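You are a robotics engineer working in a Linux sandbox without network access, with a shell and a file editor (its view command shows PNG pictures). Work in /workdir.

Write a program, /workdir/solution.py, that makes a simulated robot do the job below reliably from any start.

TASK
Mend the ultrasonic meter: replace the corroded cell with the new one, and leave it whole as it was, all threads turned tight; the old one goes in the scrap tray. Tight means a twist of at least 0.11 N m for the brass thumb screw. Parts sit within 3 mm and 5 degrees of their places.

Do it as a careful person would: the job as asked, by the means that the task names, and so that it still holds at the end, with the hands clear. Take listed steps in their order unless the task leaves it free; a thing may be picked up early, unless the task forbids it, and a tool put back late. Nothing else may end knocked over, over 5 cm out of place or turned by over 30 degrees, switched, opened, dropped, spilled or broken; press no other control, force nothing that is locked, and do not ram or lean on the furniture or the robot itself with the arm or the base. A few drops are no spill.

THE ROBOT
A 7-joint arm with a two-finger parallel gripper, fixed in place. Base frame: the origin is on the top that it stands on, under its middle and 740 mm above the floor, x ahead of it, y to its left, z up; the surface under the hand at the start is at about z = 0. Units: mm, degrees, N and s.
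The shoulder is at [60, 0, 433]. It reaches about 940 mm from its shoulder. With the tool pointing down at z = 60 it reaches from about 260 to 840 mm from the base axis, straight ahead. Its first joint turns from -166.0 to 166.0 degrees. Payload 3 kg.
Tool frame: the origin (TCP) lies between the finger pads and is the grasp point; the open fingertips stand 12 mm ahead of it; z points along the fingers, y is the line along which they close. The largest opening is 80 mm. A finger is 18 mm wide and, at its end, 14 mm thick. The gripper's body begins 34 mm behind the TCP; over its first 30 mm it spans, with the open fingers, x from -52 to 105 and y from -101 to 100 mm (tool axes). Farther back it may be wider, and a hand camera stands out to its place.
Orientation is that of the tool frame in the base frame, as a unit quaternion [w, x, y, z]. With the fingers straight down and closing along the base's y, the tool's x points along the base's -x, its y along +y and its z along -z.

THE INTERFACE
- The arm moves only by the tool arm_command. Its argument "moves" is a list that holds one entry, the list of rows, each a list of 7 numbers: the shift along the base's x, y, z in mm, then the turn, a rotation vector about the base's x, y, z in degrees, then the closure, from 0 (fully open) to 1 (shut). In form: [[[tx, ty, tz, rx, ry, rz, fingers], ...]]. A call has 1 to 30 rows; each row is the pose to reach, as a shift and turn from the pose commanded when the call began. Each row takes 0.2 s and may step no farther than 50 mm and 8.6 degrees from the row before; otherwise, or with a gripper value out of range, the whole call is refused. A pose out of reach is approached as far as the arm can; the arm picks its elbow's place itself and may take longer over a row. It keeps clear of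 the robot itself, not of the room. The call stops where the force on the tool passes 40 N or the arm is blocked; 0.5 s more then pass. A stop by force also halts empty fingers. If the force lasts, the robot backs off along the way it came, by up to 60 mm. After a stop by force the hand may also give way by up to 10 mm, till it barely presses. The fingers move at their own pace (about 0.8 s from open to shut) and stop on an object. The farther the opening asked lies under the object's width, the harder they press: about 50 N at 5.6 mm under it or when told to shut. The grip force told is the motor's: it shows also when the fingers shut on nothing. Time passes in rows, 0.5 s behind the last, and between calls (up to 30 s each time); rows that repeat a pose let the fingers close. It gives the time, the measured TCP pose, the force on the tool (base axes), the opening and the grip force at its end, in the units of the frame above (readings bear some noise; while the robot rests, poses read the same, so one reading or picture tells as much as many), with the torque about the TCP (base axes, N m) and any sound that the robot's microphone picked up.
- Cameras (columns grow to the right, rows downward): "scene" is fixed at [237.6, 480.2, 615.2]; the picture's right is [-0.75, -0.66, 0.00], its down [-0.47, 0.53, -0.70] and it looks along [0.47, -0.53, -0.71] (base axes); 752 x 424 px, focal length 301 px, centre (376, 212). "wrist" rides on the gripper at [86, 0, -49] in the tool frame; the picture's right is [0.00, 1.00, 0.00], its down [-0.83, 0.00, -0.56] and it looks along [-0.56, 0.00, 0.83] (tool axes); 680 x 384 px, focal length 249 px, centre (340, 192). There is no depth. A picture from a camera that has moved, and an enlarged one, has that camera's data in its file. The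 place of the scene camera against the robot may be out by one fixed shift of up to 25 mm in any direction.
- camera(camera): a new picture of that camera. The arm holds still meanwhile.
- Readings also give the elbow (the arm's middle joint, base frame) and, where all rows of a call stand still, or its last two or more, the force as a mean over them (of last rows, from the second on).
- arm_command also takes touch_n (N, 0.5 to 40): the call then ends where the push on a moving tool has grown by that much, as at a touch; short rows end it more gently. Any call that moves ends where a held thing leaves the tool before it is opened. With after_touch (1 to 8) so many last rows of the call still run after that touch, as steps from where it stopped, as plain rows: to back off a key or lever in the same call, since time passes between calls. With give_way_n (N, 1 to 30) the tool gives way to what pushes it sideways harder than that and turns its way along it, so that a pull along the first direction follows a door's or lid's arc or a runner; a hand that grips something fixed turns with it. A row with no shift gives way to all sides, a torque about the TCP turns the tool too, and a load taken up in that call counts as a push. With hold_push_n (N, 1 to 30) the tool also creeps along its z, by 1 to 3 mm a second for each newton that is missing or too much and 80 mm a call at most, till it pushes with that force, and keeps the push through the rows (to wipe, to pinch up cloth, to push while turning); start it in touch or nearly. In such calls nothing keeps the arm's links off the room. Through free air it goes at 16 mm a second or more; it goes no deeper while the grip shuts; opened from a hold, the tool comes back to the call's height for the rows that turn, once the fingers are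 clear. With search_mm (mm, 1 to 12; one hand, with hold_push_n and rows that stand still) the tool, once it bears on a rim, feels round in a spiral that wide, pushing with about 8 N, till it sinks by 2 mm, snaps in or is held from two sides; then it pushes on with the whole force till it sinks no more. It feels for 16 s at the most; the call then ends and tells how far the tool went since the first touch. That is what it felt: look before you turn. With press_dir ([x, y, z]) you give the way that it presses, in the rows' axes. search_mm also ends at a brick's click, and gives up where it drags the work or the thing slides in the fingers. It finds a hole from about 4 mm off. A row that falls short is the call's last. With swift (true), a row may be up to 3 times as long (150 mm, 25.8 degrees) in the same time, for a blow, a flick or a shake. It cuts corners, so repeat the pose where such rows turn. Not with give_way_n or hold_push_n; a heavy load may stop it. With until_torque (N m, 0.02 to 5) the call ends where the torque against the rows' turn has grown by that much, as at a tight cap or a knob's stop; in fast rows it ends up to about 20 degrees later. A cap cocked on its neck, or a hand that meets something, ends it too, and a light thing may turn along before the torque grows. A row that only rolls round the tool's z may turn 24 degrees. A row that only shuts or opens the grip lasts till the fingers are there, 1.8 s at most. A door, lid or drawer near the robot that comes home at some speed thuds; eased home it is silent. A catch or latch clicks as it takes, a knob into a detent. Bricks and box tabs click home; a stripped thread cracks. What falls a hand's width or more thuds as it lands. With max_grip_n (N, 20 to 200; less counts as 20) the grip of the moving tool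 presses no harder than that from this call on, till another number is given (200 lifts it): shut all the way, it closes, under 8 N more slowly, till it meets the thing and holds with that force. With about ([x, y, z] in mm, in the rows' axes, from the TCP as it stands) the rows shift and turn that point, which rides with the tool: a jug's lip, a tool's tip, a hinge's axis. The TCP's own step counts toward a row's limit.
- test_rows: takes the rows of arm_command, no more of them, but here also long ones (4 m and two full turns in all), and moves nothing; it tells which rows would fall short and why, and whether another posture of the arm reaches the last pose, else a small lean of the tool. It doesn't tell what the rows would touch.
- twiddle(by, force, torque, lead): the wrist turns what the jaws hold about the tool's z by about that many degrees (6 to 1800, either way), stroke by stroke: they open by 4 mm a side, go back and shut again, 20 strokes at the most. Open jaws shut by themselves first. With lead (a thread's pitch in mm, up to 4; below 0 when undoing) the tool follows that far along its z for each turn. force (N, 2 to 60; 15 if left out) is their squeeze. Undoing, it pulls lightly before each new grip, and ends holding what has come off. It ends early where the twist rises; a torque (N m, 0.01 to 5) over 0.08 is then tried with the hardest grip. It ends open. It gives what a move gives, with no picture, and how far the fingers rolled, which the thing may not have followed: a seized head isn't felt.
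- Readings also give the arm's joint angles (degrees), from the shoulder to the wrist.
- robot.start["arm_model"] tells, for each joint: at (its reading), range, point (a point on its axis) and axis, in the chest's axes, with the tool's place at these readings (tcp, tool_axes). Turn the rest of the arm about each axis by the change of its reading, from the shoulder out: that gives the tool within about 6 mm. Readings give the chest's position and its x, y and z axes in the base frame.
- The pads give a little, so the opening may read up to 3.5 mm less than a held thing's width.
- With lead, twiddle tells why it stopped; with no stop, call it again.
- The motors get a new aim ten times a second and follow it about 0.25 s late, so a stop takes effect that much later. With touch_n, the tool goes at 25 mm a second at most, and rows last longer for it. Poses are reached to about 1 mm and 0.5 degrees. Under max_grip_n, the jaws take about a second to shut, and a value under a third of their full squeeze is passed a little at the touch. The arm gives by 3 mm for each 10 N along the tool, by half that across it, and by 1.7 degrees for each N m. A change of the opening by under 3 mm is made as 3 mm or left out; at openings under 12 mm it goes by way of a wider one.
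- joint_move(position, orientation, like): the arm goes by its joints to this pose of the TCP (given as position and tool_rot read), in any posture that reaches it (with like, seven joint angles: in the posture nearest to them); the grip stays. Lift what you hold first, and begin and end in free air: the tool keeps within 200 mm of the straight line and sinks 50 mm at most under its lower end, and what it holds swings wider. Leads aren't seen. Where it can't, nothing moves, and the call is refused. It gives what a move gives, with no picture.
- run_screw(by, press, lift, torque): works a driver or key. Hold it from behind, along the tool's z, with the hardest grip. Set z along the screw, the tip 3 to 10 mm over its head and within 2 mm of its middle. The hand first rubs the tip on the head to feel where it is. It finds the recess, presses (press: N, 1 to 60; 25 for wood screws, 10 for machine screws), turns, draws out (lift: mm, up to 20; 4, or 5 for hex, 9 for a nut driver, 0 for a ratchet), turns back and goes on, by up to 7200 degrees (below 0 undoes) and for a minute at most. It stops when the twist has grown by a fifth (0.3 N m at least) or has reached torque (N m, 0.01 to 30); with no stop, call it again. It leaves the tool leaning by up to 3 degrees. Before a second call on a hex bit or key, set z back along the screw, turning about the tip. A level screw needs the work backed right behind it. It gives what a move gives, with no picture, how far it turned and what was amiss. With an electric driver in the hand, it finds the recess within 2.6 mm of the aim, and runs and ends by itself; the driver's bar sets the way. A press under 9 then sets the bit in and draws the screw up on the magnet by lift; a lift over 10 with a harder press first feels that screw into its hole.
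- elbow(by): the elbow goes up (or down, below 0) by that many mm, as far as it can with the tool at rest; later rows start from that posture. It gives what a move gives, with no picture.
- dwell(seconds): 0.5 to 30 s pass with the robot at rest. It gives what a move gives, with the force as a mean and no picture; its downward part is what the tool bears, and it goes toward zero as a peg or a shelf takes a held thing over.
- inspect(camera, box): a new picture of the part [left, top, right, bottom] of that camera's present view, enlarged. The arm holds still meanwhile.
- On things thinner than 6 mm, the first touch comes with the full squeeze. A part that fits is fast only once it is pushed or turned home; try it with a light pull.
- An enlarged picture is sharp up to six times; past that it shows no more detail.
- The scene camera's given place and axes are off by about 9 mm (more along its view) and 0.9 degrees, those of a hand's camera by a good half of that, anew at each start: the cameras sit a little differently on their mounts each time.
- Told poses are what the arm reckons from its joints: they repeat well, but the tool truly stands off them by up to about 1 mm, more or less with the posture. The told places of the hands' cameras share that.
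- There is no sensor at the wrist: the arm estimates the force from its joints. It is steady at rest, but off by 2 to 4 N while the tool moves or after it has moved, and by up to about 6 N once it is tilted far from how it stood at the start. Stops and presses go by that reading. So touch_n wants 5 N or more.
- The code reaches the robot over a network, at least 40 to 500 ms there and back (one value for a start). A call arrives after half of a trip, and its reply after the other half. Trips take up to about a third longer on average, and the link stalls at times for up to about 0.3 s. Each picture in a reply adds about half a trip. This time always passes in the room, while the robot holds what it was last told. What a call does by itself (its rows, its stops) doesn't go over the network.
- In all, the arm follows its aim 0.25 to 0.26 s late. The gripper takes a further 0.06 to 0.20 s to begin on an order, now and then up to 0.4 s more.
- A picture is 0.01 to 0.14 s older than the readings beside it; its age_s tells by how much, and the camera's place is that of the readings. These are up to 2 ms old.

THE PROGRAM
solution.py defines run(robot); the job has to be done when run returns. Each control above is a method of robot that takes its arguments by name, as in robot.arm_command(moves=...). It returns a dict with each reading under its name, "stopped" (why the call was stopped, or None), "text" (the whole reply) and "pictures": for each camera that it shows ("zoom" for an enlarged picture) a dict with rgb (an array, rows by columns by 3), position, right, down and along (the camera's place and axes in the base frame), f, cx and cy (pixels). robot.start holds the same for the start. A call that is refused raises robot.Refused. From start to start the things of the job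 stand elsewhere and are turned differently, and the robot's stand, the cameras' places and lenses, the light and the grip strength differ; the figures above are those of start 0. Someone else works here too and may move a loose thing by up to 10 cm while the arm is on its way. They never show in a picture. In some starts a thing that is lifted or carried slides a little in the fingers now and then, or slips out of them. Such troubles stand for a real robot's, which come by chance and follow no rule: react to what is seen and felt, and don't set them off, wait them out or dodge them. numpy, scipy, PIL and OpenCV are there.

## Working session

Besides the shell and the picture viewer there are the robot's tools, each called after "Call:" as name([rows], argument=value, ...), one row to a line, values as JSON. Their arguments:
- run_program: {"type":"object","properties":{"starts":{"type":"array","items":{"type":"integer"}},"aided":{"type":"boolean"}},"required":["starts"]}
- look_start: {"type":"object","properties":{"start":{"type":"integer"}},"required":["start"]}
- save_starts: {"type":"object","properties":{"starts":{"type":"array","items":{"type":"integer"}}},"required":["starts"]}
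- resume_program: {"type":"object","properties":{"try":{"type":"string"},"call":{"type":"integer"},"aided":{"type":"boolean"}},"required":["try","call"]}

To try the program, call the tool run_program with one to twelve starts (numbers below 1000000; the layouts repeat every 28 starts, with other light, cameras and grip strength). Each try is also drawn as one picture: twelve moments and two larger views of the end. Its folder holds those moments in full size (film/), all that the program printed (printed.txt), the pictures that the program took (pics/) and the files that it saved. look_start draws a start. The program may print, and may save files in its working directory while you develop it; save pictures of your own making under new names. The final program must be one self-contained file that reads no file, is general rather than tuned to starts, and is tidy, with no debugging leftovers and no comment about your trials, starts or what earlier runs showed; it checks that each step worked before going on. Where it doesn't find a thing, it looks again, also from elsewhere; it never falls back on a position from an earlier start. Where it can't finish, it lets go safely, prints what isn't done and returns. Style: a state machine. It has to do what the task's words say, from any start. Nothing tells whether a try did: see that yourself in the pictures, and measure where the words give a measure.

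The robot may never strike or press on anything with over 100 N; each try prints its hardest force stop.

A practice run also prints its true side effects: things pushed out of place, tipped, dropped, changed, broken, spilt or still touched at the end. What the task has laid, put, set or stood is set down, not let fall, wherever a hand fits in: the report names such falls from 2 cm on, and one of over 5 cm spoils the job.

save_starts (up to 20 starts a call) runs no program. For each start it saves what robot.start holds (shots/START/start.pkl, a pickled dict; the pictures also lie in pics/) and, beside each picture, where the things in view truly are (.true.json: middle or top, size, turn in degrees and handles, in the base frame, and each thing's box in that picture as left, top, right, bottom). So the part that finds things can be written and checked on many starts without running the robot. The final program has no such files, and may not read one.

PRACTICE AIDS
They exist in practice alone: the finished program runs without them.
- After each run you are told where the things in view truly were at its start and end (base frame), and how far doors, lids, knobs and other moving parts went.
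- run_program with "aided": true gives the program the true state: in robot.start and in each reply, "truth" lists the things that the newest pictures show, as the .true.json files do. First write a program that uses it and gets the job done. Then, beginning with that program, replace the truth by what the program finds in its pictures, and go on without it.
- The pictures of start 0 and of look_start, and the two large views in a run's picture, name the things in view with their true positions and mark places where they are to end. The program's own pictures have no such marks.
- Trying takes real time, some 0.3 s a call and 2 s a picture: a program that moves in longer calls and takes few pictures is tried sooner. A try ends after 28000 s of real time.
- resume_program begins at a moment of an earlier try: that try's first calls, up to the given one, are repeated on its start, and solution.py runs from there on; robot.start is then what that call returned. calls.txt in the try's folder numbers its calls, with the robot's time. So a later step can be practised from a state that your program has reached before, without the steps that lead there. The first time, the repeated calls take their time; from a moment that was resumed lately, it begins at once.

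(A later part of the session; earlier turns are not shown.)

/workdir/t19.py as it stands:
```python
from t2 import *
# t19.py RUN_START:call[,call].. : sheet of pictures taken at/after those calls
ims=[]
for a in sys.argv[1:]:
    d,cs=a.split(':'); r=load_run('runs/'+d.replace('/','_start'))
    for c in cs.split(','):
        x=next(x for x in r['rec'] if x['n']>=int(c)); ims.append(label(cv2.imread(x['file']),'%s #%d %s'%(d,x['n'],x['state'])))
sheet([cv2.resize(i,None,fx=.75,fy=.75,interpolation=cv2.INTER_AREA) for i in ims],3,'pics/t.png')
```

Call:
run_program(starts=[532,534,536,538,539,540,541,542], aided=true)

```text
start 532: the program ran to its end; ended at 502 s after 235 calls; force stops 0; side effects: none; picture: runs/050_start532/film.png
truly, at the start (base frame, mm): white battery cover middle [540.0, 192.0, 92.0], turned 180.0 degrees; new cell middle [378.0, 320.0, 9.0], turned -49.0 degrees; brass thumb screw middle [584.0, 192.0, 97.0], turned -180.0 degrees; brass thumb screw middle [496.0, 192.0, 97.0], turned -180.0 degrees; scrap tray top [770.0, 70.0, 4.0], turned 0.0 degrees; leaflet middle [461.0, -140.0, 133.0], turned 178.0 degrees; scrap tray middle [770.0, 70.0, 15.0], turned 180.0 degrees
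truly, at the end (base frame, mm): white battery cover middle [539.0, 154.0, 107.0], turned 180.0 degrees; new cell middle [378.0, 320.0, 9.0], turned -49.0 degrees; brass thumb screw middle [583.0, 148.0, 106.0], turned -6.0 degrees; brass thumb screw middle [495.0, 148.0, 106.0], turned -2.0 degrees; corroded cell middle [540.0, 192.0, 91.0], turned 180.0 degrees; scrap tray top [770.0, 70.0, 4.0], turned 0.0 degrees; leaflet middle [461.0, -140.0, 133.0], turned 178.0 degrees; scrap tray middle [770.0, 70.0, 15.0], turned 180.0 degrees
Stopped: the step fetch_cover failed again and again. Not done: the old cell is not in the scrap tray; the new cell is not in the meter; the cover is not on the meter; the thumb screws are not tight.
L S u u fC pC [drop cover] !Dropped(cover) BACK fC pC fC sC [drop cover] !Dropped(cover) BACK fC sC s fC pC [drop cover] !Dropped(cover) BACK fC unseen fC !Blocked(the fingers find no room at the cover) BACK fC unseen fC unseen fC unseen fC unseen fC !Blocked(the fingers find no room at the cover) BACK fC unseen fC unseen fC unseen fC unseen

start 534: the program ran to its end; ended at 377 s after 223 calls; force stops 0; side effects: none; picture: runs/050_start534/film.png
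truly, at the start (base frame, mm): white battery cover middle [540.0, 292.0, 92.0], turned 180.0 degrees; new cell middle [341.0, 415.0, 9.0], turned -106.0 degrees; brass thumb screw middle [584.0, 292.0, 97.0], turned -180.0 degrees; brass thumb screw middle [496.0, 292.0, 97.0], turned -180.0 degrees; scrap tray top [770.0, 170.0, 4.0], turned 0.0 degrees; leaflet middle [508.0, -28.0, 133.0], turned -172.0 degrees
truly, at the end (base frame, mm): white battery cover middle [540.0, 235.0, 98.0], turned -180.0 degrees; new cell middle [341.0, 415.0, 9.0], turned -106.0 degrees; brass thumb screw middle [584.0, 235.0, 108.0], turned 20.0 degrees; brass thumb screw middle [496.0, 235.0, 108.0], turned 23.0 degrees; corroded cell middle [540.0, 292.0, 91.0], turned -180.0 degrees; scrap tray top [770.0, 170.0, 4.0], turned 0.0 degrees; leaflet middle [508.0, -28.0, 133.0], turned -172.0 degrees; scrap tray middle [770.0, 170.0, 15.0], turned 180.0 degrees
Stopped: test over. Not done: the old cell is not in the scrap tray; the cover is not on the meter; the thumb screws are not tight.
L S u u fC pC [drop cover] !Dropped(cover) BACK fC pC fC sC [drop cover] !Dropped(cover) BACK fC sC s fC pC [drop cover] !Dropped(cover) BACK fC pC fC sC [drop cover] !Dropped(cover) BACK fC pC !Unfinished(test over)

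start 536: the program ran to its end; ended at 367 s after 177 calls; force stops 1, the hardest at 40 N; side effects: none; picture: runs/050_start536/film.png
truly, at the start (base frame, mm): white battery cover middle [458.0, 235.0, 92.0], turned -135.0 degrees; new cell middle [250.0, 278.0, 9.0], turned 114.0 degrees; brass thumb screw middle [489.0, 266.0, 97.0], turned -135.0 degrees; brass thumb screw middle [427.0, 204.0, 97.0], turned -135.0 degrees; scrap tray top [707.0, 311.0, 4.0], turned 45.0 degrees; leaflet middle [703.0, 11.0, 133.0], turned -139.0 degrees
truly, at the end (base frame, mm): white battery cover middle [489.0, 212.0, 107.0], turned -135.0 degrees; new cell middle [250.0, 278.0, 9.0], turned 114.0 degrees; brass thumb screw middle [524.0, 239.0, 106.0], turned 44.0 degrees; brass thumb screw middle [462.0, 176.0, 106.0], turned 44.0 degrees; corroded cell middle [458.0, 235.0, 91.0], turned -135.0 degrees; scrap tray top [707.0, 311.0, 4.0], turned 45.0 degrees; leaflet middle [703.0, 11.0, 133.0], turned -139.0 degrees; scrap tray middle [707.0, 311.0, 15.0], turned -135.0 degrees
Stopped: the step fetch_cover failed again and again. Not done: the old cell is not in the scrap tray; the new cell is not in the meter; the cover is not on the meter; the thumb screws are not tight.
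L S u u fC pC [drop cover] !Dropped(cover) BACK fC !Blocked(the fingers met something on the way down) BACK fC unseen fC !Blocked(the fingers find no room at the cover) BACK fC unseen fC !Blocked(the fingers find no room at the cover) BACK fC !Blocked(the fingers find no room at the cover) BACK fC !Blocked(the fingers find no room at the cover) BACK fC unseen fC !Blocked(the fingers find no room at the cover) BACK fC unseen fC !Blocked(the fingers find no room at the cover) BACK fC !Blocked(the fingers find no room at the cover) BACK fC !Blocked(the fingers find no room at the cover) BACK fC !Stuck(the arm fell short) unwind_arm !Stuck(the arm fell short) unwind_arm fC !Blocked(stopped in row 2: the force on the tool passed its limit at ) BACK

start 538: the program ran to its end; ended at 382 s after 226 calls; force stops 0; side effects: none; picture: runs/050_start538/film.png
truly, at the start (base frame, mm): white battery cover middle [105.0, 588.0, 92.0], turned -135.0 degrees; new cell middle [3.0, 473.0, 13.0], turned 16.0 degrees; brass thumb screw middle [136.0, 620.0, 97.0], turned -135.0 degrees; brass thumb screw middle [74.0, 557.0, 97.0], turned -135.0 degrees; scrap tray top [354.0, 665.0, 4.0], turned 45.0 degrees
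truly, at the end (base frame, mm): white battery cover middle [104.0, 588.0, 92.0], turned -135.0 degrees; new cell middle [3.0, 473.0, 13.0], turned 16.0 degrees; brass thumb screw middle [136.0, 620.0, 101.0], turned 59.0 degrees; brass thumb screw middle [74.0, 557.0, 101.0], turned 63.0 degrees; scrap tray top [354.0, 665.0, 4.0], turned 45.0 degrees; scrap tray middle [354.0, 665.0, 15.0], turned -135.0 degrees; leaflet middle [409.0, 418.0, 133.0], turned -131.0 degrees
Stopped: test over. Not done: the old cell is not in the scrap tray; the thumb screws are not tight.
L S u u fC pC [drop cover] !Dropped(cover) BACK fC pC fC sC [drop cover] !Dropped(cover) BACK fC sC s fC pC [drop cover] !Dropped(cover) BACK fC pC fC sC [drop cover] !Dropped(cover) BACK fC sC s !Unfinished(test over)

start 539: the program ran to its end; ended at 430 s after 227 calls; force stops 0; side effects: none; picture: runs/050_start539/film.png
truly, at the start (base frame, mm): white battery cover middle [105.0, 588.0, 92.0], turned -135.0 degrees; new cell middle [111.0, 457.0, 9.0], turned -146.0 degrees; brass thumb screw middle [136.0, 619.0, 97.0], turned -135.0 degrees; brass thumb screw middle [74.0, 557.0, 97.0], turned -135.0 degrees; scrap tray top [354.0, 664.0, 4.0], turned 45.0 degrees; leaflet middle [232.0, 378.0, 133.0], turned -131.0 degrees
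truly, at the end (base frame, mm): white battery cover middle [105.0, 589.0, 92.0], turned -135.0 degrees; new cell middle [111.0, 457.0, 9.0], turned -146.0 degrees; brass thumb screw middle [136.0, 619.0, 101.0], turned 61.0 degrees; brass thumb screw middle [74.0, 557.0, 101.0], turned 61.0 degrees; scrap tray top [354.0, 664.0, 4.0], turned 45.0 degrees; leaflet middle [232.0, 378.0, 133.0], turned -131.0 degrees; scrap tray middle [354.0, 664.0, 15.0], turned -135.0 degrees
Stopped: test over. Not done: the old cell is not in the scrap tray; the thumb screws are not tight.
L S u u fC pC [drop cover] !Dropped(cover) BACK fC pC fC sC [drop cover] !Dropped(cover) BACK fC sC s fC pC [drop cover] !Dropped(cover) BACK fC pC fC sC [drop cover] !Dropped(cover) BACK fC sC s !Unfinished(test over)

start 540: the program ran to its end; ended at 430 s after 222 calls; force stops 0; side effects: none; picture: runs/050_start540/film.png
truly, at the start (base frame, mm): white battery cover middle [518.0, -104.0, 92.0], turned 135.0 degrees; new cell middle [369.0, -46.0, 9.0], turned -173.0 degrees; brass thumb screw middle [549.0, -136.0, 97.0], turned 135.0 degrees; brass thumb screw middle [487.0, -73.0, 97.0], turned 135.0 degrees; scrap tray top [594.0, -353.0, 4.0], turned -45.0 degrees; leaflet middle [330.0, -374.0, 133.0], turned 127.0 degrees; scrap tray middle [594.0, -353.0, 15.0], turned 135.0 degrees
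truly, at the end (base frame, mm): white battery cover middle [517.0, -105.0, 92.0], turned 135.0 degrees; new cell middle [369.0, -46.0, 9.0], turned -173.0 degrees; brass thumb screw middle [549.0, -136.0, 101.0], turned -28.0 degrees; brass thumb screw middle [487.0, -73.0, 101.0], turned -30.0 degrees; scrap tray top [594.0, -353.0, 4.0], turned -45.0 degrees; scrap tray middle [594.0, -353.0, 15.0], turned 135.0 degrees; leaflet middle [330.0, -374.0, 133.0], turned 127.0 degrees
Stopped: test over. Not done: the old cell is not in the scrap tray; the thumb screws are not tight.
L S u u fC pC [drop cover] !Dropped(cover) BACK fC pC fC sC [drop cover] !Dropped(cover) BACK fC sC s fC pC [drop cover] !Dropped(cover) BACK fC pC fC sC [drop cover] !Dropped(cover) BACK fC sC s !Unfinished(test over)

start 541: the program ran to its end; ended at 529 s after 220 calls; force stops 3, the hardest at 42 N; side effects: none; picture: runs/050_start541/film.png
truly, at the start (base frame, mm): white battery cover middle [490.0, 292.0, 92.0], turned 180.0 degrees; new cell middle [310.0, 410.0, 9.0], turned -10.0 degrees; brass thumb screw middle [534.0, 292.0, 97.0], turned -180.0 degrees; brass thumb screw middle [446.0, 292.0, 97.0], turned -180.0 degrees; scrap tray top [720.0, 170.0, 4.0], turned 0.0 degrees
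truly, at the end (base frame, mm): white battery cover middle [492.0, 257.0, 107.0], turned -178.0 degrees; new cell middle [310.0, 410.0, 9.0], turned -10.0 degrees; brass thumb screw middle [517.0, 84.0, 9.0], turned -7.0 degrees; brass thumb screw middle [468.0, 68.0, 24.0], turned 77.0 degrees; corroded cell middle [490.0, 292.0, 91.0], turned -180.0 degrees; scrap tray top [720.0, 170.0, 4.0], turned 0.0 degrees; leaflet middle [448.0, -46.0, 133.0], turned -177.0 degrees
Stopped: the step fetch_cover failed again and again. Not done: the old cell is not in the scrap tray; the new cell is not in the meter; the cover is not on the meter; the thumb screws are not tight.
L S u u fC pC slid6 [drop cover] !Dropped(cover) BACK fC unseen fC !Stuck(the arm fell short) unwind_arm !Stuck(the arm fell short) unwind_arm fC !Dropped(cover) BACK fC !Blocked(the fingers find no room at the cover) BACK fC unseen fC unseen fC unseen fC !Blocked(the fingers find no room at the cover) BACK fC !Blocked(the fingers find no room at the cover) BACK fC !Blocked(the fingers find no room at the cover) BACK fC unseen fC !Blocked(the fingers find no room at the cover) BACK fC !Blocked(the fingers find no room at the cover) BACK fC !Blocked(stopped in row 3: the force on the tool passed its limit at ) BACK fC !Blocked(stopped in row 1: the force on the tool passed its limit at ) BACK

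start 542: the program ran to its end; ended at 389 s after 223 calls; force stops 0; side effects: none; picture: runs/050_start542/film.png
truly, at the start (base frame, mm): white battery cover middle [490.0, 342.0, 92.0], turned 180.0 degrees; new cell middle [331.0, 400.0, 9.0], turned -146.0 degrees; brass thumb screw middle [534.0, 342.0, 97.0], turned -180.0 degrees; brass thumb screw middle [446.0, 342.0, 97.0], turned -180.0 degrees; scrap tray top [720.0, 220.0, 4.0], turned 0.0 degrees; leaflet middle [616.0, 12.0, 133.0], turned 177.0 degrees
truly, at the end (base frame, mm): white battery cover middle [490.0, 342.0, 92.0], turned -180.0 degrees; new cell middle [331.0, 400.0, 9.0], turned -146.0 degrees; brass thumb screw middle [534.0, 342.0, 101.0], turned 11.0 degrees; brass thumb screw middle [446.0, 342.0, 101.0], turned 41.0 degrees; scrap tray top [720.0, 220.0, 4.0], turned 0.0 degrees; scrap tray middle [720.0, 220.0, 15.0], turned 180.0 degrees; leaflet middle [616.0, 12.0, 133.0], turned 177.0 degrees
Stopped: test over. Not done: the old cell is not in the scrap tray; the thumb screws are not tight.
L S u u fC pC [drop cover] !Dropped(cover) BACK fC pC fC sC [drop cover] !Dropped(cover) BACK fC sC s fC pC [drop cover] !Dropped(cover) BACK fC pC fC sC [drop cover] !Dropped(cover) BACK fC sC s !Unfinished(test over)
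```

```bash
cd /workdir && for s in 532 536 541; do echo "### $s"; grep -v ' lcd \| pull rise\|screw   ' runs/050_start$s/log.txt | tac | awk '/DROP/{print; exit} {print}' | tac | head -14 | cut -c1-200; done; for s in 532 534 538 539 540 542; do grep -A4 DROP runs/050_start$s/log.txt | grep 'DROP\|find_cover' | cut -c1-150; done
```

```text
### 532
     DROP cover [540.0, 158.5, 131.7]
       !! Dropped ('cover',) at ['_again:1768', 'park_cover:1428', 'set_cover_down:1413', 'ease_cover:1400', 'feel:948', 'follow:915', 'rows:903']
 329.4 == back_off (call 161)
 332.4 == fetch_cover (call 163)
 335.4 find_cover None   TRUE ery cover [539.0, 154.0, 107.0] y180.0 t90
 340.5 find_cover None   TRUE ery cover [539.0, 154.0, 107.0] y180.0 t90
 347.2 find_cover (539.8 130.4 68.8 y-179.8 p2.1 r-7.1)   TRUE ery cover [539.0, 154.0, 107.0] y180.0 t90
 351.6 fit_cover None guess (539.8 130.4 68.8 y-179.8 p2.1 r-7.1)   TRUE ery cover [539.0, 154.0, 107.0] y180.0 t90
 351.6 == fetch_cover (call 172)
 354.7 find_cover None   TRUE ery cover [539.0, 154.0, 107.0] y180.0 t90
 359.2 find_cover None   TRUE ery cover [539.0, 154.0, 107.0] y180.0 t90
 364.7 find_cover (533.2 149.1 49.0 y-177.4 p6.0 r-15.7)   TRUE ery cover [539.0, 154.0, 107.0] y180.0 t90
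       !! Blocked ('the fingers find no room at the cover',) at ['fetch_cover:1373', 'plan_cover_grasp:1364']
 364.7 == back_off (call 178)
### 536
     DROP cover [480.1, 213.4, 131.3]
       !! Dropped ('cover',) at ['_again:1768', 'park_cover:1428', 'set_cover_down:1413', 'ease_cover:1400', 'feel:948', 'follow:915', 'rows:903']
 200.4 == back_off (call 89)
 202.9 == fetch_cover (call 91)
 205.6 find_cover None   TRUE ery cover [485.0, 210.0, 107.0] y-135.0 t90
 210.4 find_cover (464.9 234.5 101.3 y-136.3 p2.7 r14.0)   TRUE ery cover [485.0, 210.0, 107.0] y-135.0 t90
 216.1 fit_cover (455.0 229.1 105.0 y-134.7 p-0.7 r11.7) guess (464.9 234.5 101.3 y-136.3 p2.7 r14.0)   TRUE ery cover [485.0, 210.0, 107.0] y-135.0 t90
     #100 arm_command t221.2 p[451.4, 233.7, 135.0] F[-1.2, -0.4, 2.6] w57.2 g0.0 J7 -38 stopped in row 6: the force on the tool changed by as much as was aske 
       !! Blocked ('the fingers met something on the way down',) at ['fetch_cover:1379', 'take:1188']
 221.2 == back_off (call 100)
 222.8 == fetch_cover (call 101)
 224.1 find_cover None   TRUE ery cover [487.0, 209.0, 107.0] y-135.0 t90
 229.6 find_cover (442.1 249.8 99.9 y-134.7 p-0.8 r-4.8)   TRUE ery cover [487.0, 209.0, 107.0] y-135.0 t90
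 233.5 fit_cover None guess (442.1 249.8 99.9 y-134.7 p-0.8 r-4.8)   TRUE ery cover [487.0, 209.0, 107.0] y-135.0 t90
### 541
     DROP cover [490.7, 264.6, 137.0]
       !! Dropped ('cover',) at ['_again:1768', 'park_cover:1428', 'set_cover_down:1413', 'ease_cover:1400', 'feel:948', 'follow:915', 'rows:903']
 223.6 == back_off (call 89)
 226.6 == fetch_cover (call 91)
 229.8 find_cover None   TRUE ery cover [490.0, 254.0, 107.0] y-180.0 t90
 234.5 find_cover None   TRUE ery cover [490.0, 254.0, 107.0] y-180.0 t90
 240.3 find_cover (484.8 227.5 78.2 y180.0 p-0.6 r-6.7)   TRUE ery cover [490.0, 254.0, 107.0] y-180.0 t90
 245.0 fit_cover None guess (484.8 227.5 78.2 y180.0 p-0.6 r-6.7)   TRUE ery cover [490.0, 254.0, 107.0] y-180.0 t90
 245.0 == fetch_cover (call 100)
 249.0 find_cover None   TRUE ery cover [490.0, 254.0, 107.0] y-180.0 t90
 253.5 find_cover None   TRUE ery cover [490.0, 254.0, 107.0] y-180.0 t90
 259.3 find_cover (486.7 240.4 73.2 y179.8 p-0.6 r-19.7)   TRUE ery cover [490.0, 254.0, 107.0] y-180.0 t90
 264.3 fit_cover (487.8 233.8 80.9 y-178.1 p1.8 r-8.2) guess (486.7 240.4 73.2 y179.8 p-0.6 r-19.7)   TRUE ery cover [490.0, 254.0, 107.0] y-180.0 t90
       !! Stuck ('the arm fell short',) at ['fetch_cover:1378', 'move:923', 'follow:915', 'rows:905']
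     DROP cover [540.5, 156.7, 131.0]
 225.1 find_cover (539.5 147.9 78.2 y-178.1 p0.1 r-0.0)   TRUE ery cover [538.0, 152.0, 104.0] y-178.0 t16
     DROP cover [540.7, 164.5, 131.2]
 281.6 find_cover (538.6 145.5 84.4 y178.4 p-0.0 r0.0)   TRUE ery cover [538.0, 146.0, 98.0] y179.0 t0
     DROP cover [540.0, 158.5, 131.7]
 335.4 find_cover None   TRUE ery cover [539.0, 154.0, 107.0] y180.0 t90
     DROP cover [539.8, 264.8, 132.1]
 209.7 find_cover (538.3 276.2 92.5 y-179.6 p-6.5 r-24.7)   TRUE ery cover [539.0, 271.0, 106.0] y-178.0 t24
     DROP cover [540.5, 279.8, 131.0]
 257.2 find_cover (538.6 275.6 92.3 y179.0 p-6.7 r-24.8)   TRUE ery cover [539.0, 271.0, 106.0] y180.0 t24
     DROP cover [540.2, 272.5, 131.5]
 298.4 find_cover (533.3 279.8 100.7 y-178.8 p0.9 r-6.5)   TRUE ery cover [540.0, 279.0, 104.0] y-179.0 t18
     DROP cover [539.9, 257.1, 131.8]
 350.5 find_cover (539.4 245.8 84.7 y-179.9 p0.8 r0.3)   TRUE ery cover [540.0, 246.0, 98.0] y-180.0 t0
     DROP cover [117.5, 574.7, 131.3]
 207.1 find_cover (106.8 588.0 81.2 y-134.9 p2.1 r1.3)   TRUE ery cover [105.0, 588.0, 92.0] y-135.0 t0
     DROP cover [128.5, 563.5, 131.4]
 257.2 find_cover (134.6 556.8 84.5 y-136.8 p0.2 r0.0)   TRUE ery cover [136.0, 557.0, 98.0] y-137.0 t0
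     DROP cover [118.4, 575.4, 131.8]
 308.2 find_cover (115.2 583.4 99.0 y-134.8 p0.4 r-8.4)   TRUE ery cover [114.0, 580.0, 104.0] y-135.0 t18
     DROP cover [114.6, 577.0, 131.4]
 358.4 find_cover (133.2 563.3 88.6 y-133.7 p0.2 r-10.5)   TRUE ery cover [136.0, 562.0, 102.0] y-134.0 t10
     DROP cover [138.3, 555.9, 131.3]
 227.8 find_cover (135.3 562.6 92.8 y-134.0 p-2.9 r-7.8)   TRUE ery cover [134.0, 559.0, 102.0] y-134.0 t11
     DROP cover [132.7, 562.1, 131.6]
 283.4 find_cover (139.8 555.8 84.5 y-135.3 p0.0 r0.0)   TRUE ery cover [139.0, 556.0, 98.0] y-135.0 t0
     DROP cover [113.6, 581.6, 131.9]
 339.1 find_cover (106.2 588.6 78.2 y-135.2 p-0.1 r-0.0)   TRUE ery cover [105.0, 588.0, 92.0] y-135.0 t0
     DROP cover [125.5, 570.4, 131.1]
 399.7 find_cover (128.5 563.7 90.8 y-137.2 p-5.4 r-17.5)   TRUE ery cover [132.0, 561.0, 104.0] y-137.0 t16
     DROP cover [504.5, -118.4, 131.0]
 227.1 find_cover (515.4 -108.3 85.2 y132.6 p-8.7 r-21.9)   TRUE ery cover [510.0, -112.0, 101.0] y135.0 t27
     DROP cover [493.4, -128.2, 131.8]
 284.4 find_cover (487.1 -134.6 84.5 y133.9 p0.1 r0.0)   TRUE ery cover [487.0, -135.0, 98.0] y134.0 t0
     DROP cover [485.3, -137.4, 131.3]
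 339.1 find_cover (487.0 -131.2 92.8 y136.2 p3.0 r-6.8)   TRUE ery cover [488.0, -134.0, 102.0] y136.0 t10
     DROP cover [487.6, -132.9, 132.7]
 394.2 find_cover (481.2 -139.7 84.5 y135.3 p0.0 r-0.0)   TRUE ery cover [481.0, -140.0, 98.0] y136.0 t0
     DROP cover [488.5, 322.6, 131.1]
 215.8 find_cover (488.7 340.8 78.2 y179.7 p0.1 r-0.0)   TRUE ery cover [489.0, 342.0, 92.0] y180.0 t0
     DROP cover [489.3, 318.9, 131.3]
 265.9 find_cover (488.6 307.8 91.5 y-179.0 p0.8 r-15.9)   TRUE ery cover [490.0, 304.0, 104.0] y-179.0 t16
     DROP cover [489.4, 325.7, 131.4]
 311.6 find_cover (489.8 339.7 85.6 y178.6 p-9.0 r-26.6)   TRUE ery cover [490.0, 333.0, 101.0] y-180.0 t27
     DROP cover [489.2, 302.9, 131.3]
 361.3 find_cover (491.5 296.2 84.5 y179.7 p-0.1 r0.0)   TRUE ery cover [492.0, 297.0, 98.0] y180.0 t0
```

```bash
cd /workdir && grep -n "def find_cover" -B45 -A50 src/c_find.py
```

```text
275-
276-
277-def find_cell(view, name, meter, leaflet, hints=()):
278-    """The pose of a lying cell, with x toward its red end, or None. The hints are further poses to try."""
279-    fits = []
280-    for guess in [*cell_guesses(view, name, meter, leaflet), *hints]:
281-        if view.sees(place(guess)):
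282-            pose, share = fit_outline([view], cell_outline, guess, (4, 4, 1, .01, 2, 8), (3, 1.5, 1))
283-            likeness = cell_likeness(view, name, pose)
284-            if share > 0.55 and likeness:
285-                fits.append((share + likeness, pose))
286-    return max(fits, key=lambda fit: fit[0], default=(0, None))[1]
287-
288-
289-def fit_held_cell(view, guess):
290-    """The pose of the cell in the fingers, or None."""
291-    starts = grid((0, -4, 4, -8, 8), (0, -4, 4, -8), (0, -7, 7))
292-    return fit_near(view, cell_outline, guess, starts, (10, 0.7, 5, .01, 12, 0.7), (2.5, 1, 0.6), 0.65)
293-
294-
295-def cover_outline(view, pose):
296-    """The edges of the cover that face the camera and aren't hidden by the screws' heads."""
297-    eye = apply(inverse(pose), place(view.pose))
298-    limits = np.reshape(COVER_BOX, (3, 2))
299-    faces = np.stack([eye < limits[:, 0] - 3, eye > limits[:, 1] + 3], 1)
300-    points, tangents = [], []
301-    for axis, a, b in ((0, 1, 2), (1, 0, 2), (2, 0, 1)):
302-        for i, j in itertools.product((0, 1), repeat=2):
303-            if faces[a, i] or faces[b, j]:
304-                edge = np.zeros(((16, 12, 6)[axis], 3))
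305-                edge[:, axis] = np.linspace(limits[axis, 0] + 3, limits[axis, 1] - 3, len(edge))
306-                edge[:, a], edge[:, b] = limits[a, i], limits[b, j]
307-                points.append(edge)
308-                tangents.append(np.tile(np.eye(3)[axis], (len(edge), 1)))
309-    points, tangents = np.vstack(points), np.vstack(tangents)
310-    seen = view.sees(apply(pose, points), [(pose, box) for box in HEAD_BOXES])
311-    return points[seen], tangents[seen]
312-
313-
314-def fit_cover(view, guess, slack):
315-    """The pose of the cover near a guess, or None."""
316-    starts = grid((0, -7, 7), (0, -6, 6), (0, -9, 9))
317-    return fit_near(view, cover_outline, guess, starts, slack, (5, 2.5, 1, 0.6), 0.55)
318-
319-
320:def find_cover(view, last):
321-    """The pose of the cover, found by its two screw heads and turned about as it last was, or None."""
322-    head_z = COVER_HEIGHT + 11
323-    eye, fits = place(view.pose), []
324-    spots = [view.on_plane((pixels.min(0) + pixels.max(0)) / 2, 0)
325-             for pixels in blobs(view.hue_map("brass") > 0.075, 12, close=3)[:8]]
326-    for a, b in itertools.combinations([spot for spot in spots if spot is not None], 2):
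327-        middle = eye + ((a + b) / 2 - eye) * 2 * SCREW_X / max(np.linalg.norm(a - b), 1.0)
328-        if not -20 < middle[2] - head_z < 125:
329-            continue
330-        yaw, pixel = yaw_of(last) + wrap(2 * (heading(b - a) - yaw_of(last))) / 2, view.project(middle)
331-        flat = [(level(*view.on_plane(pixel, z + head_z)[:2], z, yaw), (6, 6, 0.2, 0.2, 0.2, 5), 0.05)
332-                for z in (0, DECK_Z, LCD_Z) if abs(middle[2] - head_z - z) < 20]
333-        tipped = [(level(*middle, yaw) @ motion(rx=roll) @ motion(z=-head_z), (6, 6, 6, 6, 5, 5), 0)
334-                  for roll in (0, -18, 18)]
335-        for guess, slack, favour in flat + tipped:
336-            pose, share = fit_outline([view], cover_outline, guess, slack, (6, 3, 1.5, 1))
337-            heads = apply(pose, (0, 0, head_z))
338-            if np.linalg.norm(view.project(heads) - pixel) < 7 * view.scale(heads) and abs(heads - middle)[2] < 20:
339-                fits.append((pose, share + favour))
340-    pose, share = max(fits, key=lambda fit: fit[1], default=(None, 0))
341-    return pose if share > 0.55 else None
```

```bash
cd /workdir && for d in runs/0*_start*; do f=$d/log.txt; [ -f $f ] || continue; grep -q DROP $f && continue; if grep -q "Dropped ('cover'" $f; then echo "## $d"; grep -B1 -A4 "Dropped ('cover'" $f | grep -v "== " | cut -c1-190 | head -4; fi; done | head -90; echo; for r in 020 025 030 035 037 048; do echo $r $(ls -d runs/${r}_* 2>/dev/null | wc -l); done; grep -L DROP runs/0*/log.txt | xargs grep -l "== park_cover" | wc -l
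```

```text
## runs/023_start7
     #86 arm_command t224.2 p[105.3, 587.2, 130.8] F[2.1, -0.9, -0.3] w22.0 g0.0 J7 -125 stopped in row 4: the held thing left the tool; the commanded pose is  
       !! Dropped ('cover',) at ['fetch_cover:1275', 'move:853', 'follow:845', 'rows:835']
 233.1 seen cover=(105.6 587.8 77.6 y-135.5 p0.1 r0.1) share=0.99   TRUE ery cover [106.0, 588.0, 92.0] y-136.0 t0
## runs/035_start16
     #149 arm_command t279.9 p[490.3, 311.8, 131.6] F[0.2, -2.4, 0.8] w17.6 g0.0 J7 15 stopped in row 7: the held thing left the tool; the commanded pose is  
       !! Dropped ('cover',) at ['seat_cover:1380', 'set_cover_down:1360', 'ease_cover:1347', 'feel:899', 'follow:885', 'rows:875']
 287.2 seen cover=(488.9 301.9 86.2 y179.3 p-0.1 r10.3)   TRUE ery cover [489.0, 304.0, 100.0] y179.0 t10
## runs/037_start11
     #181 arm_command t349.1 p[214.7, 489.7, 131.9] F[1.4, 0.7, -1.2] w13.2 g0.0 J7 -35 stopped in row 4: the held thing left the tool; the commanded pose is  
       !! Dropped ('cover',) at ['fetch_cover:1331', 'move:893', 'follow:885', 'rows:875']
 357.9 seen cover=(214.5 489.5 83.8 y-90.1 p0.0 r0.2)   TRUE ery cover [215.0, 489.0, 98.0] y-90.0 t0
## runs/048_start505
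     #85 arm_command t211.5 p[540.4, 292.1, 130.3] F[0.3, -0.4, 0.1] w6.1 g0.1 J7 8 stopped in row 5: the held thing left the tool; the commanded pose is  
       !! Dropped ('cover',) at ['fetch_cover:1390', 'move:923', 'follow:915', 'rows:903']
 219.9 seen cover=(540.1 292.0 77.3 y180.0 p0.3 r0.1)   TRUE ery cover [540.0, 292.0, 92.0] y180.0 t0
## runs/048_start514
     #88 arm_command t202.2 p[489.0, 312.3, 131.3] F[-0.1, 1.0, -0.4] w3.3 g0.0 J7 11 stopped in row 8: the held thing left the tool; the commanded pose is  
       !! Dropped ('cover',) at ['park_cover:1434', 'set_cover_down:1419', 'ease_cover:1406', 'feel:946', 'follow:915', 'rows:903']
 210.7 seen cover=(489.6 294.1 86.8 y-178.8 p-0.1 r-9.2)   TRUE ery cover [490.0, 292.0, 101.0] y-179.0 t9

020 2
025 1
030 1
035 8
037 10
048 12
38
```

```bash
cd /workdir && python3 t19.py 050/532:164,166,168 050/536:92,94,96 050/541:92,94,96
```

```text
(no output)
```

View /workdir/pics/t.png

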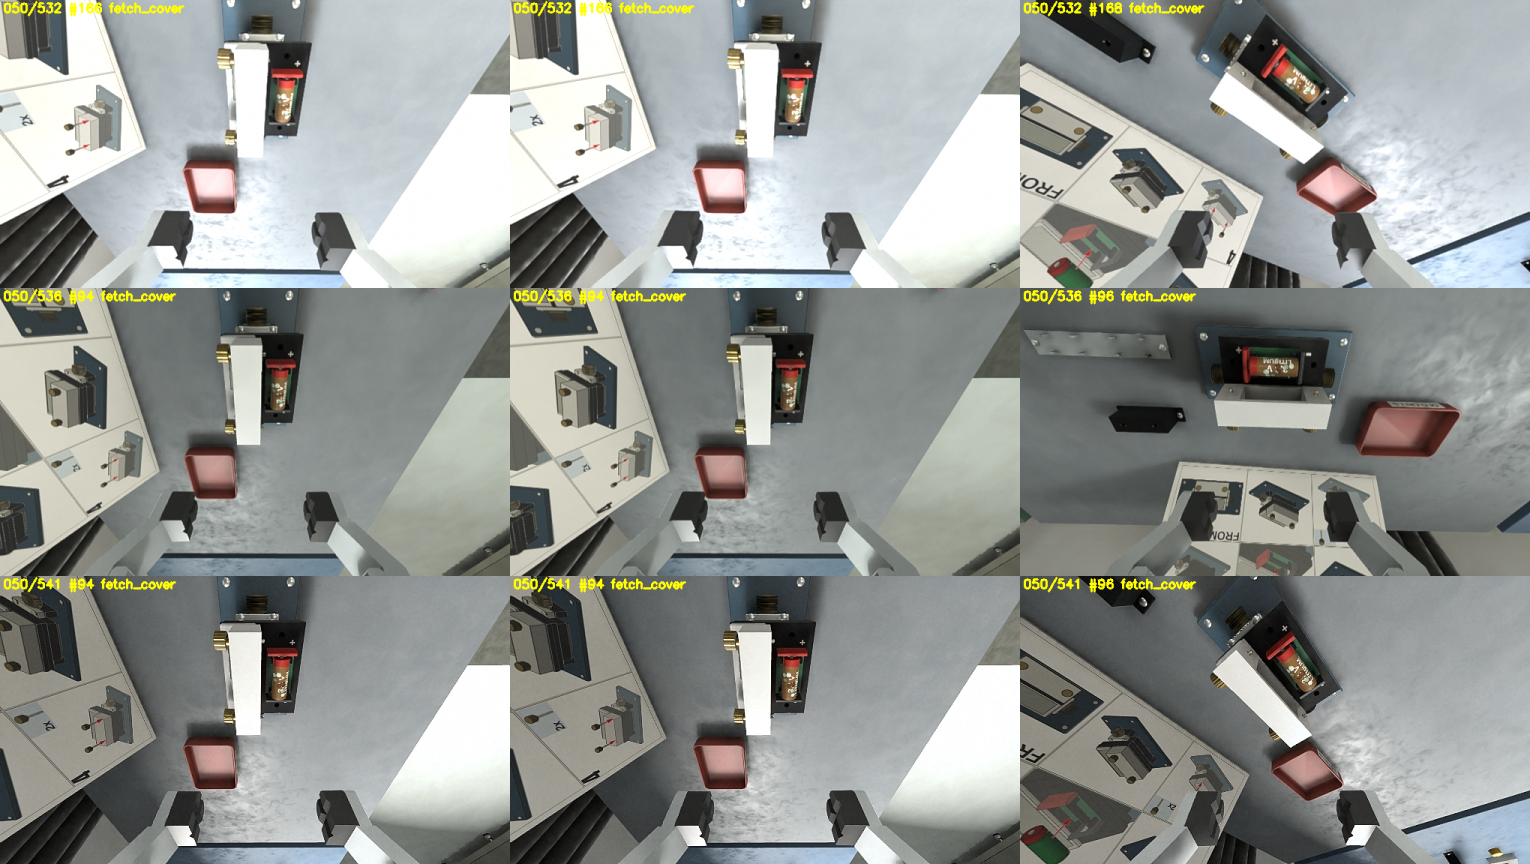

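```bash
cd /workdir && cat t2.py | head -60; sed -n 1,60p t3.py; grep -n "def fit_near" -A22 src/*.py; grep -n "def fit_outline" -A50 src/b_view.py
```

```text
import time,pickle,json,glob,sys
exec(''.join(open(f'src/{n}.py').read() for n in ('a_geom','b_view','c_find','d_arm')))
def fmt(v):
    return 'None' if v is None else '(%.1f %.1f %.1f y%.1f p%.1f r%.1f)' % (*v[:3, 3], yaw_of(v), np.degrees(np.arcsin(v[2, 0])), np.degrees(np.arcsin(v[2, 1])))
def pic(f):
    p=json.load(open(f[:-4]+'.json')); p['rgb']=cv2.imread(f)[:,:,::-1].copy(); return p
def draw(view,outline,pose,im=None,col=(0,0,255)):
    im=view.rgb[:,:,::-1].copy() if im is None else im
    if pose is not None:
        p,_=outline(view,pose)
        for u in view.project(apply(pose,p)): cv2.circle(im,(int(round(u[0]*8)),int(round(u[1]*8))),10,col,-1,cv2.LINE_AA,3)
    return im
def sheet(ims,cols,name):
    h=max(i.shape[0] for i in ims); w=max(i.shape[1] for i in ims)
    o=np.zeros((h*((len(ims)+cols-1)//cols),w*cols,3),np.uint8)
    for k,i in enumerate(ims): o[k//cols*h:k//cols*h+i.shape[0],k%cols*w:k%cols*w+i.shape[1]]=i
    cv2.imwrite(name,o)
def label(im,t): cv2.putText(im,t,(4,16),0,.55,(0,255,255),2); return im
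if __name__=='__x__':
    e=np.array([2.78,-2.79,-6.75,-0.3,-0.29,-0.29]); meter=level(540.3,192.2,0,179.6)
    d=pickle.load(open('shots/0/start.pkl','rb'))
    class R: start=d
    arm=Arm(R); cast=colour_cast(d['pictures']['wrist']['rgb'])
    def view(f,w):
        p=pic(f); tool=told_pose(p)@inverse(arm.mount)
        return View(p,e,cast,[(tool,grown(b,1)) for b in finger_boxes(w)]),tool
    ims=[]
    for f,w in (('runs/011_start0/pics/142_zoom.png',30),('runs/011_start0/pics/168_wrist.png',56),('runs/008_start0/pics/077_zoom.png',60),('runs/011_start0/pics/172_wrist.png',26)):
        v,tool=view(f,w); t=time.time(); c=find_cell(v,'green',meter,None)
        c2,sh=fit_outline([v],cell_outline,c,(3,3,2,.01,4,5),(2,1)) if c is not None else (None,0)
        print(f,fmt(c),fmt(c2),sh,time.time()-t); ims.append(draw(v,cell_outline,c2))
    for f,w in (('runs/011_start0/pics/142_zoom.png',30),('runs/008_start0/pics/072_wrist.png',60),('runs/008_start0/pics/075_zoom.png',60),('runs/011_start0/pics/168_wrist.png',56)):
        v,tool=view(f,w); t=time.time(); c=find_cover(v,meter); print(f,fmt(c),time.time()-t); ims.append(draw(v,cover_outline,c))
    for f in ('runs/011_start0/pics/148_zoom.png','runs/011_start0/pics/152_zoom.png','runs/011_start0/pics/164_zoom.png'):
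        v,tool=view(f,44.4); t=time.time(); c=fit_held_cover(v,tool@DOWN@motion(z=-23)); print(f,fmt(tool),fmt(c),time.time()-t); ims.append(draw(v,cover_outline,c))
    v,tool=view('runs/009_start0/pics/096_zoom.png',16.6); c=fit_held_cell(v,'brass',tool@DOWN@motion(z=-3)); print(fmt(tool),fmt(c)); ims.append(draw(v,cell_outline,c))
    v,tool=view('runs/009_start0/pics/104_wrist.png',40); print(fmt(find_tray(v)))
    sheet(ims,3,'pics/t.png')
def load_run(d):
    r=pickle.load(open(d+'/rec.pkl','rb')); fs=sorted(f for f in glob.glob(d+'/pics/*.png') if not f.split('/')[-1].startswith('000'))
    assert len(fs)==len(r['rec']),(len(fs),len(r['rec']))
    for f,x in zip(fs,r['rec']): x['file']=f
    return r
def tool_of(reading):
    w,x,y,z=reading['tool_rot']; p=np.eye(4); p[:3,:3]=Rotation.from_quat([x,y,z,w]).as_matrix(); p[:3,3]=reading['position']; return p
def view_of(r,x):
    p=dict(x['pic']); p['rgb']=cv2.imread(x['file'])[:,:,::-1].copy(); tool=tool_of(x['reading'])
    if x['cam']=='scene': return View(p)
    return View(p,r['mount'],r['cast'],[(tool,grown(b,1)) for b in finger_boxes(x['reading']['grip_width'])])
def true_of(x,name):
    for t in x['truth'] or []:
        if name in t['name'] and 'centre' in t: return t
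def wire(view,pose,box,im,col=(0,255,0)):
    c=view.project(apply(pose,corners_of(box)))
    for i in range(8):
        for b in (1,2,4):
            if not i&b: cv2.line(im,tuple(int(round(v*8)) for v in c[i]),tuple(int(round(v*8)) for v in c[i|b]),col,1,cv2.LINE_AA,3)
    return im
from t2 import *
exec(open('src/e_job.py').read())
from geo import start
import os
LEAF={2:(508,-28,-172),3:(439,-116,-175),5:(507,-43,-177),9:(448,-46,-177)}
def job_for(s):
    d,t=start(s)
    class R: start=d
    j=Job(R); cv=t['white battery cover']; j.set_meter(level(*cv['centre'][:2],0,cv['yaw']))
    tr=t['scrap tray']; j.things['scrap tray']=level(*tr.get('centre',tr.get('top'))[:2],0,tr['yaw'])
    if 'leaflet' in t: j.leaflet=level(*t['leaflet']['centre'][:2],0,t['leaflet']['yaw'])@motion(y=-96.5)
    elif s in LEAF: j.leaflet=level(*LEAF[s][:2],0,LEAF[s][2])@motion(y=-96.5)
    c=t['new cell']; j.things['new cell']=level(*c['centre'],c['yaw']); return j
def put(arm,g,w):
    q=Rotation.from_matrix(g[:3,:3]).as_quat(); arm.reading=dict(arm.reading,position=place(g),grip_width=w,tool_rot=[q[3],*q[:3]])
def prepared(s):
    j=job_for(s); arm=j.arm
    j.things['cover']=j.meter@motion(y=COVER_REST_Y,z=LCD_Z)
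    g=from_above(j.seat,4.5); arm.load=Load('old cell',18,inverse(g)@j.seat); put(arm,g,17)
    dr=j.plan_drop(); j.things['old cell']=dr@arm.load.pose; arm.load=None; j.old_binned=True
    return j,dr
if __name__=='__main__':
  for s in range(28):
    t0=time.time(); j,dr=prepared(s); T=j.things
    cg,_=j.plan_cover_grasp()
    o=f'{s:2d} cover room {j.room(cg,j.obstacles("cover"),58):.1f} seat {gap(pack(hand_solids(from_above(j.seat,4.5),25,18)),j.obstacles()):.1f} cell {np.round(place(inverse(j.meter)@T["new cell"])[:2])}'
    g=j.plan_cell_grasp('new cell')
    if g: o+=f' cost {g.cost} op {g.opening} w{g.width} {j.suits_holder(g.in_hand,g.width,j.obstacles("new cell"))} {fmt(g.tool@DOWN)} wrist {wrist_angle(T["new cell"]@g.tool):.0f}/{wrist_angle(j.seat@inverse(g.in_hand)):.0f}'
    print(o,'%.1fs'%(time.time()-t0))
src/b_view.py:174:def fit_near(view, outline, guess, starts, slack, reaches, least_share):
src/b_view.py-175-    """Fit a thing that may have slid and tipped, from starts given as (x, z, pitch). Gives its pose or None."""
src/b_view.py-176-    best = (None, least_share)
src/b_view.py-177-    for x, z, pitch in sorted(starts, key=lambda start: np.abs(start).sum()):
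src/b_view.py-178-        fit = fit_outline([view], outline, guess @ motion(x, 0, z, ry=pitch), slack, reaches)
src/b_view.py-179-        best = max(best, fit, key=lambda fit: fit[1])
src/b_view.py-180-        if best[1] > 0.9:
src/b_view.py-181-            break
src/b_view.py-182-    return best[0]
src/b_view.py-183-
src/b_view.py-184-
src/b_view.py-185-def fit_hulls(parts, pose, slack):
src/b_view.py-186-    """Move a pose until bodies fill patches of pixels. parts holds (view, body's points, pixels).
src/b_view.py-187-
src/b_view.py-188-    Returns the pose and the typical miss in mm.
src/b_view.py-189-    """
src/b_view.py-190-    directions = ring(0, 1, 32)[:, 1:]
src/b_view.py-191-    slack, terms = np.array(slack, float), []
src/b_view.py-192-    for view, points, pixels in parts:
src/b_view.py-193-        extent = pixels @ directions.T
src/b_view.py-194-        columns, rows = pixels[extent.argmax(0)].astype(int).T
src/b_view.py-195-        uncut = view.unblocked(2)[rows, columns]
src/b_view.py-196-        terms.append((view, points, directions[uncut], extent.max(0)[uncut] + 0.5, view.scale(place(pose))))
140:def fit_outline(views, outline, pose, slack, reaches, dark_line=False):
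141-    """Move a pose, by about the six values of slack, until its outline lies on the pictures' edges.
142-
143-    outline(view, pose) gives the visible points and their tangents in the thing's own frame.
144-    Returns the pose and the share of the outline that was found where it should be.
145-    """
146-    slack, change, share = np.array(slack, float), np.zeros(6), 0.0
147-    for reach in reaches:
148-        now, matches, wanted = pose @ motion(*change), [], 0
149-        for view in views:
150-            points, tangents = outline(view, now)
151-            if len(points) < 4:
152-                continue
153-            found, normals, good = trace(view, apply(now, points), tangents @ now[:3, :3].T, reach, dark_line)
154-            tolerance = max(0.15 * reach * view.scale(place(now)), 0.5)
155-            matches.append((view, points[good], found[good], normals[good], tolerance))
156-            wanted += len(points)
157-        if sum(len(match[1]) for match in matches) < 8:
158-            return now, 0.0
159-
160-        def misses(values):
161-            moved = pose @ motion(*values)
162-            return np.concatenate([((view.project(apply(moved, points)) - found) * normals).sum(1) / tolerance
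163-                                   for view, points, found, normals, tolerance in matches])
164-
165-        def cost(values):
166-            miss = misses(values)
167-            return np.concatenate([np.sign(miss) * np.sqrt(np.log1p(miss ** 2)), values / slack])
168-
169-        change = least_squares(cost, change, x_scale=slack, max_nfev=25).x
170-        share = float((np.abs(misses(change)) < 2.5).sum() / wanted)
171-    return pose @ motion(*change), share
172-
173-
174-def fit_near(view, outline, guess, starts, slack, reaches, least_share):
175-    """Fit a thing that may have slid and tipped, from starts given as (x, z, pitch). Gives its pose or None."""
176-    best = (None, least_share)
177-    for x, z, pitch in sorted(starts, key=lambda start: np.abs(start).sum()):
178-        fit = fit_outline([view], outline, guess @ motion(x, 0, z, ry=pitch), slack, reaches)
179-        best = max(best, fit, key=lambda fit: fit[1])
180-        if best[1] > 0.9:
181-            break
182-    return best[0]
183-
184-
185-def fit_hulls(parts, pose, slack):
186-    """Move a pose until bodies fill patches of pixels. parts holds (view, body's points, pixels).
187-
188-    Returns the pose and the typical miss in mm.
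189-    """
190-    directions = ring(0, 1, 32)[:, 1:]
```

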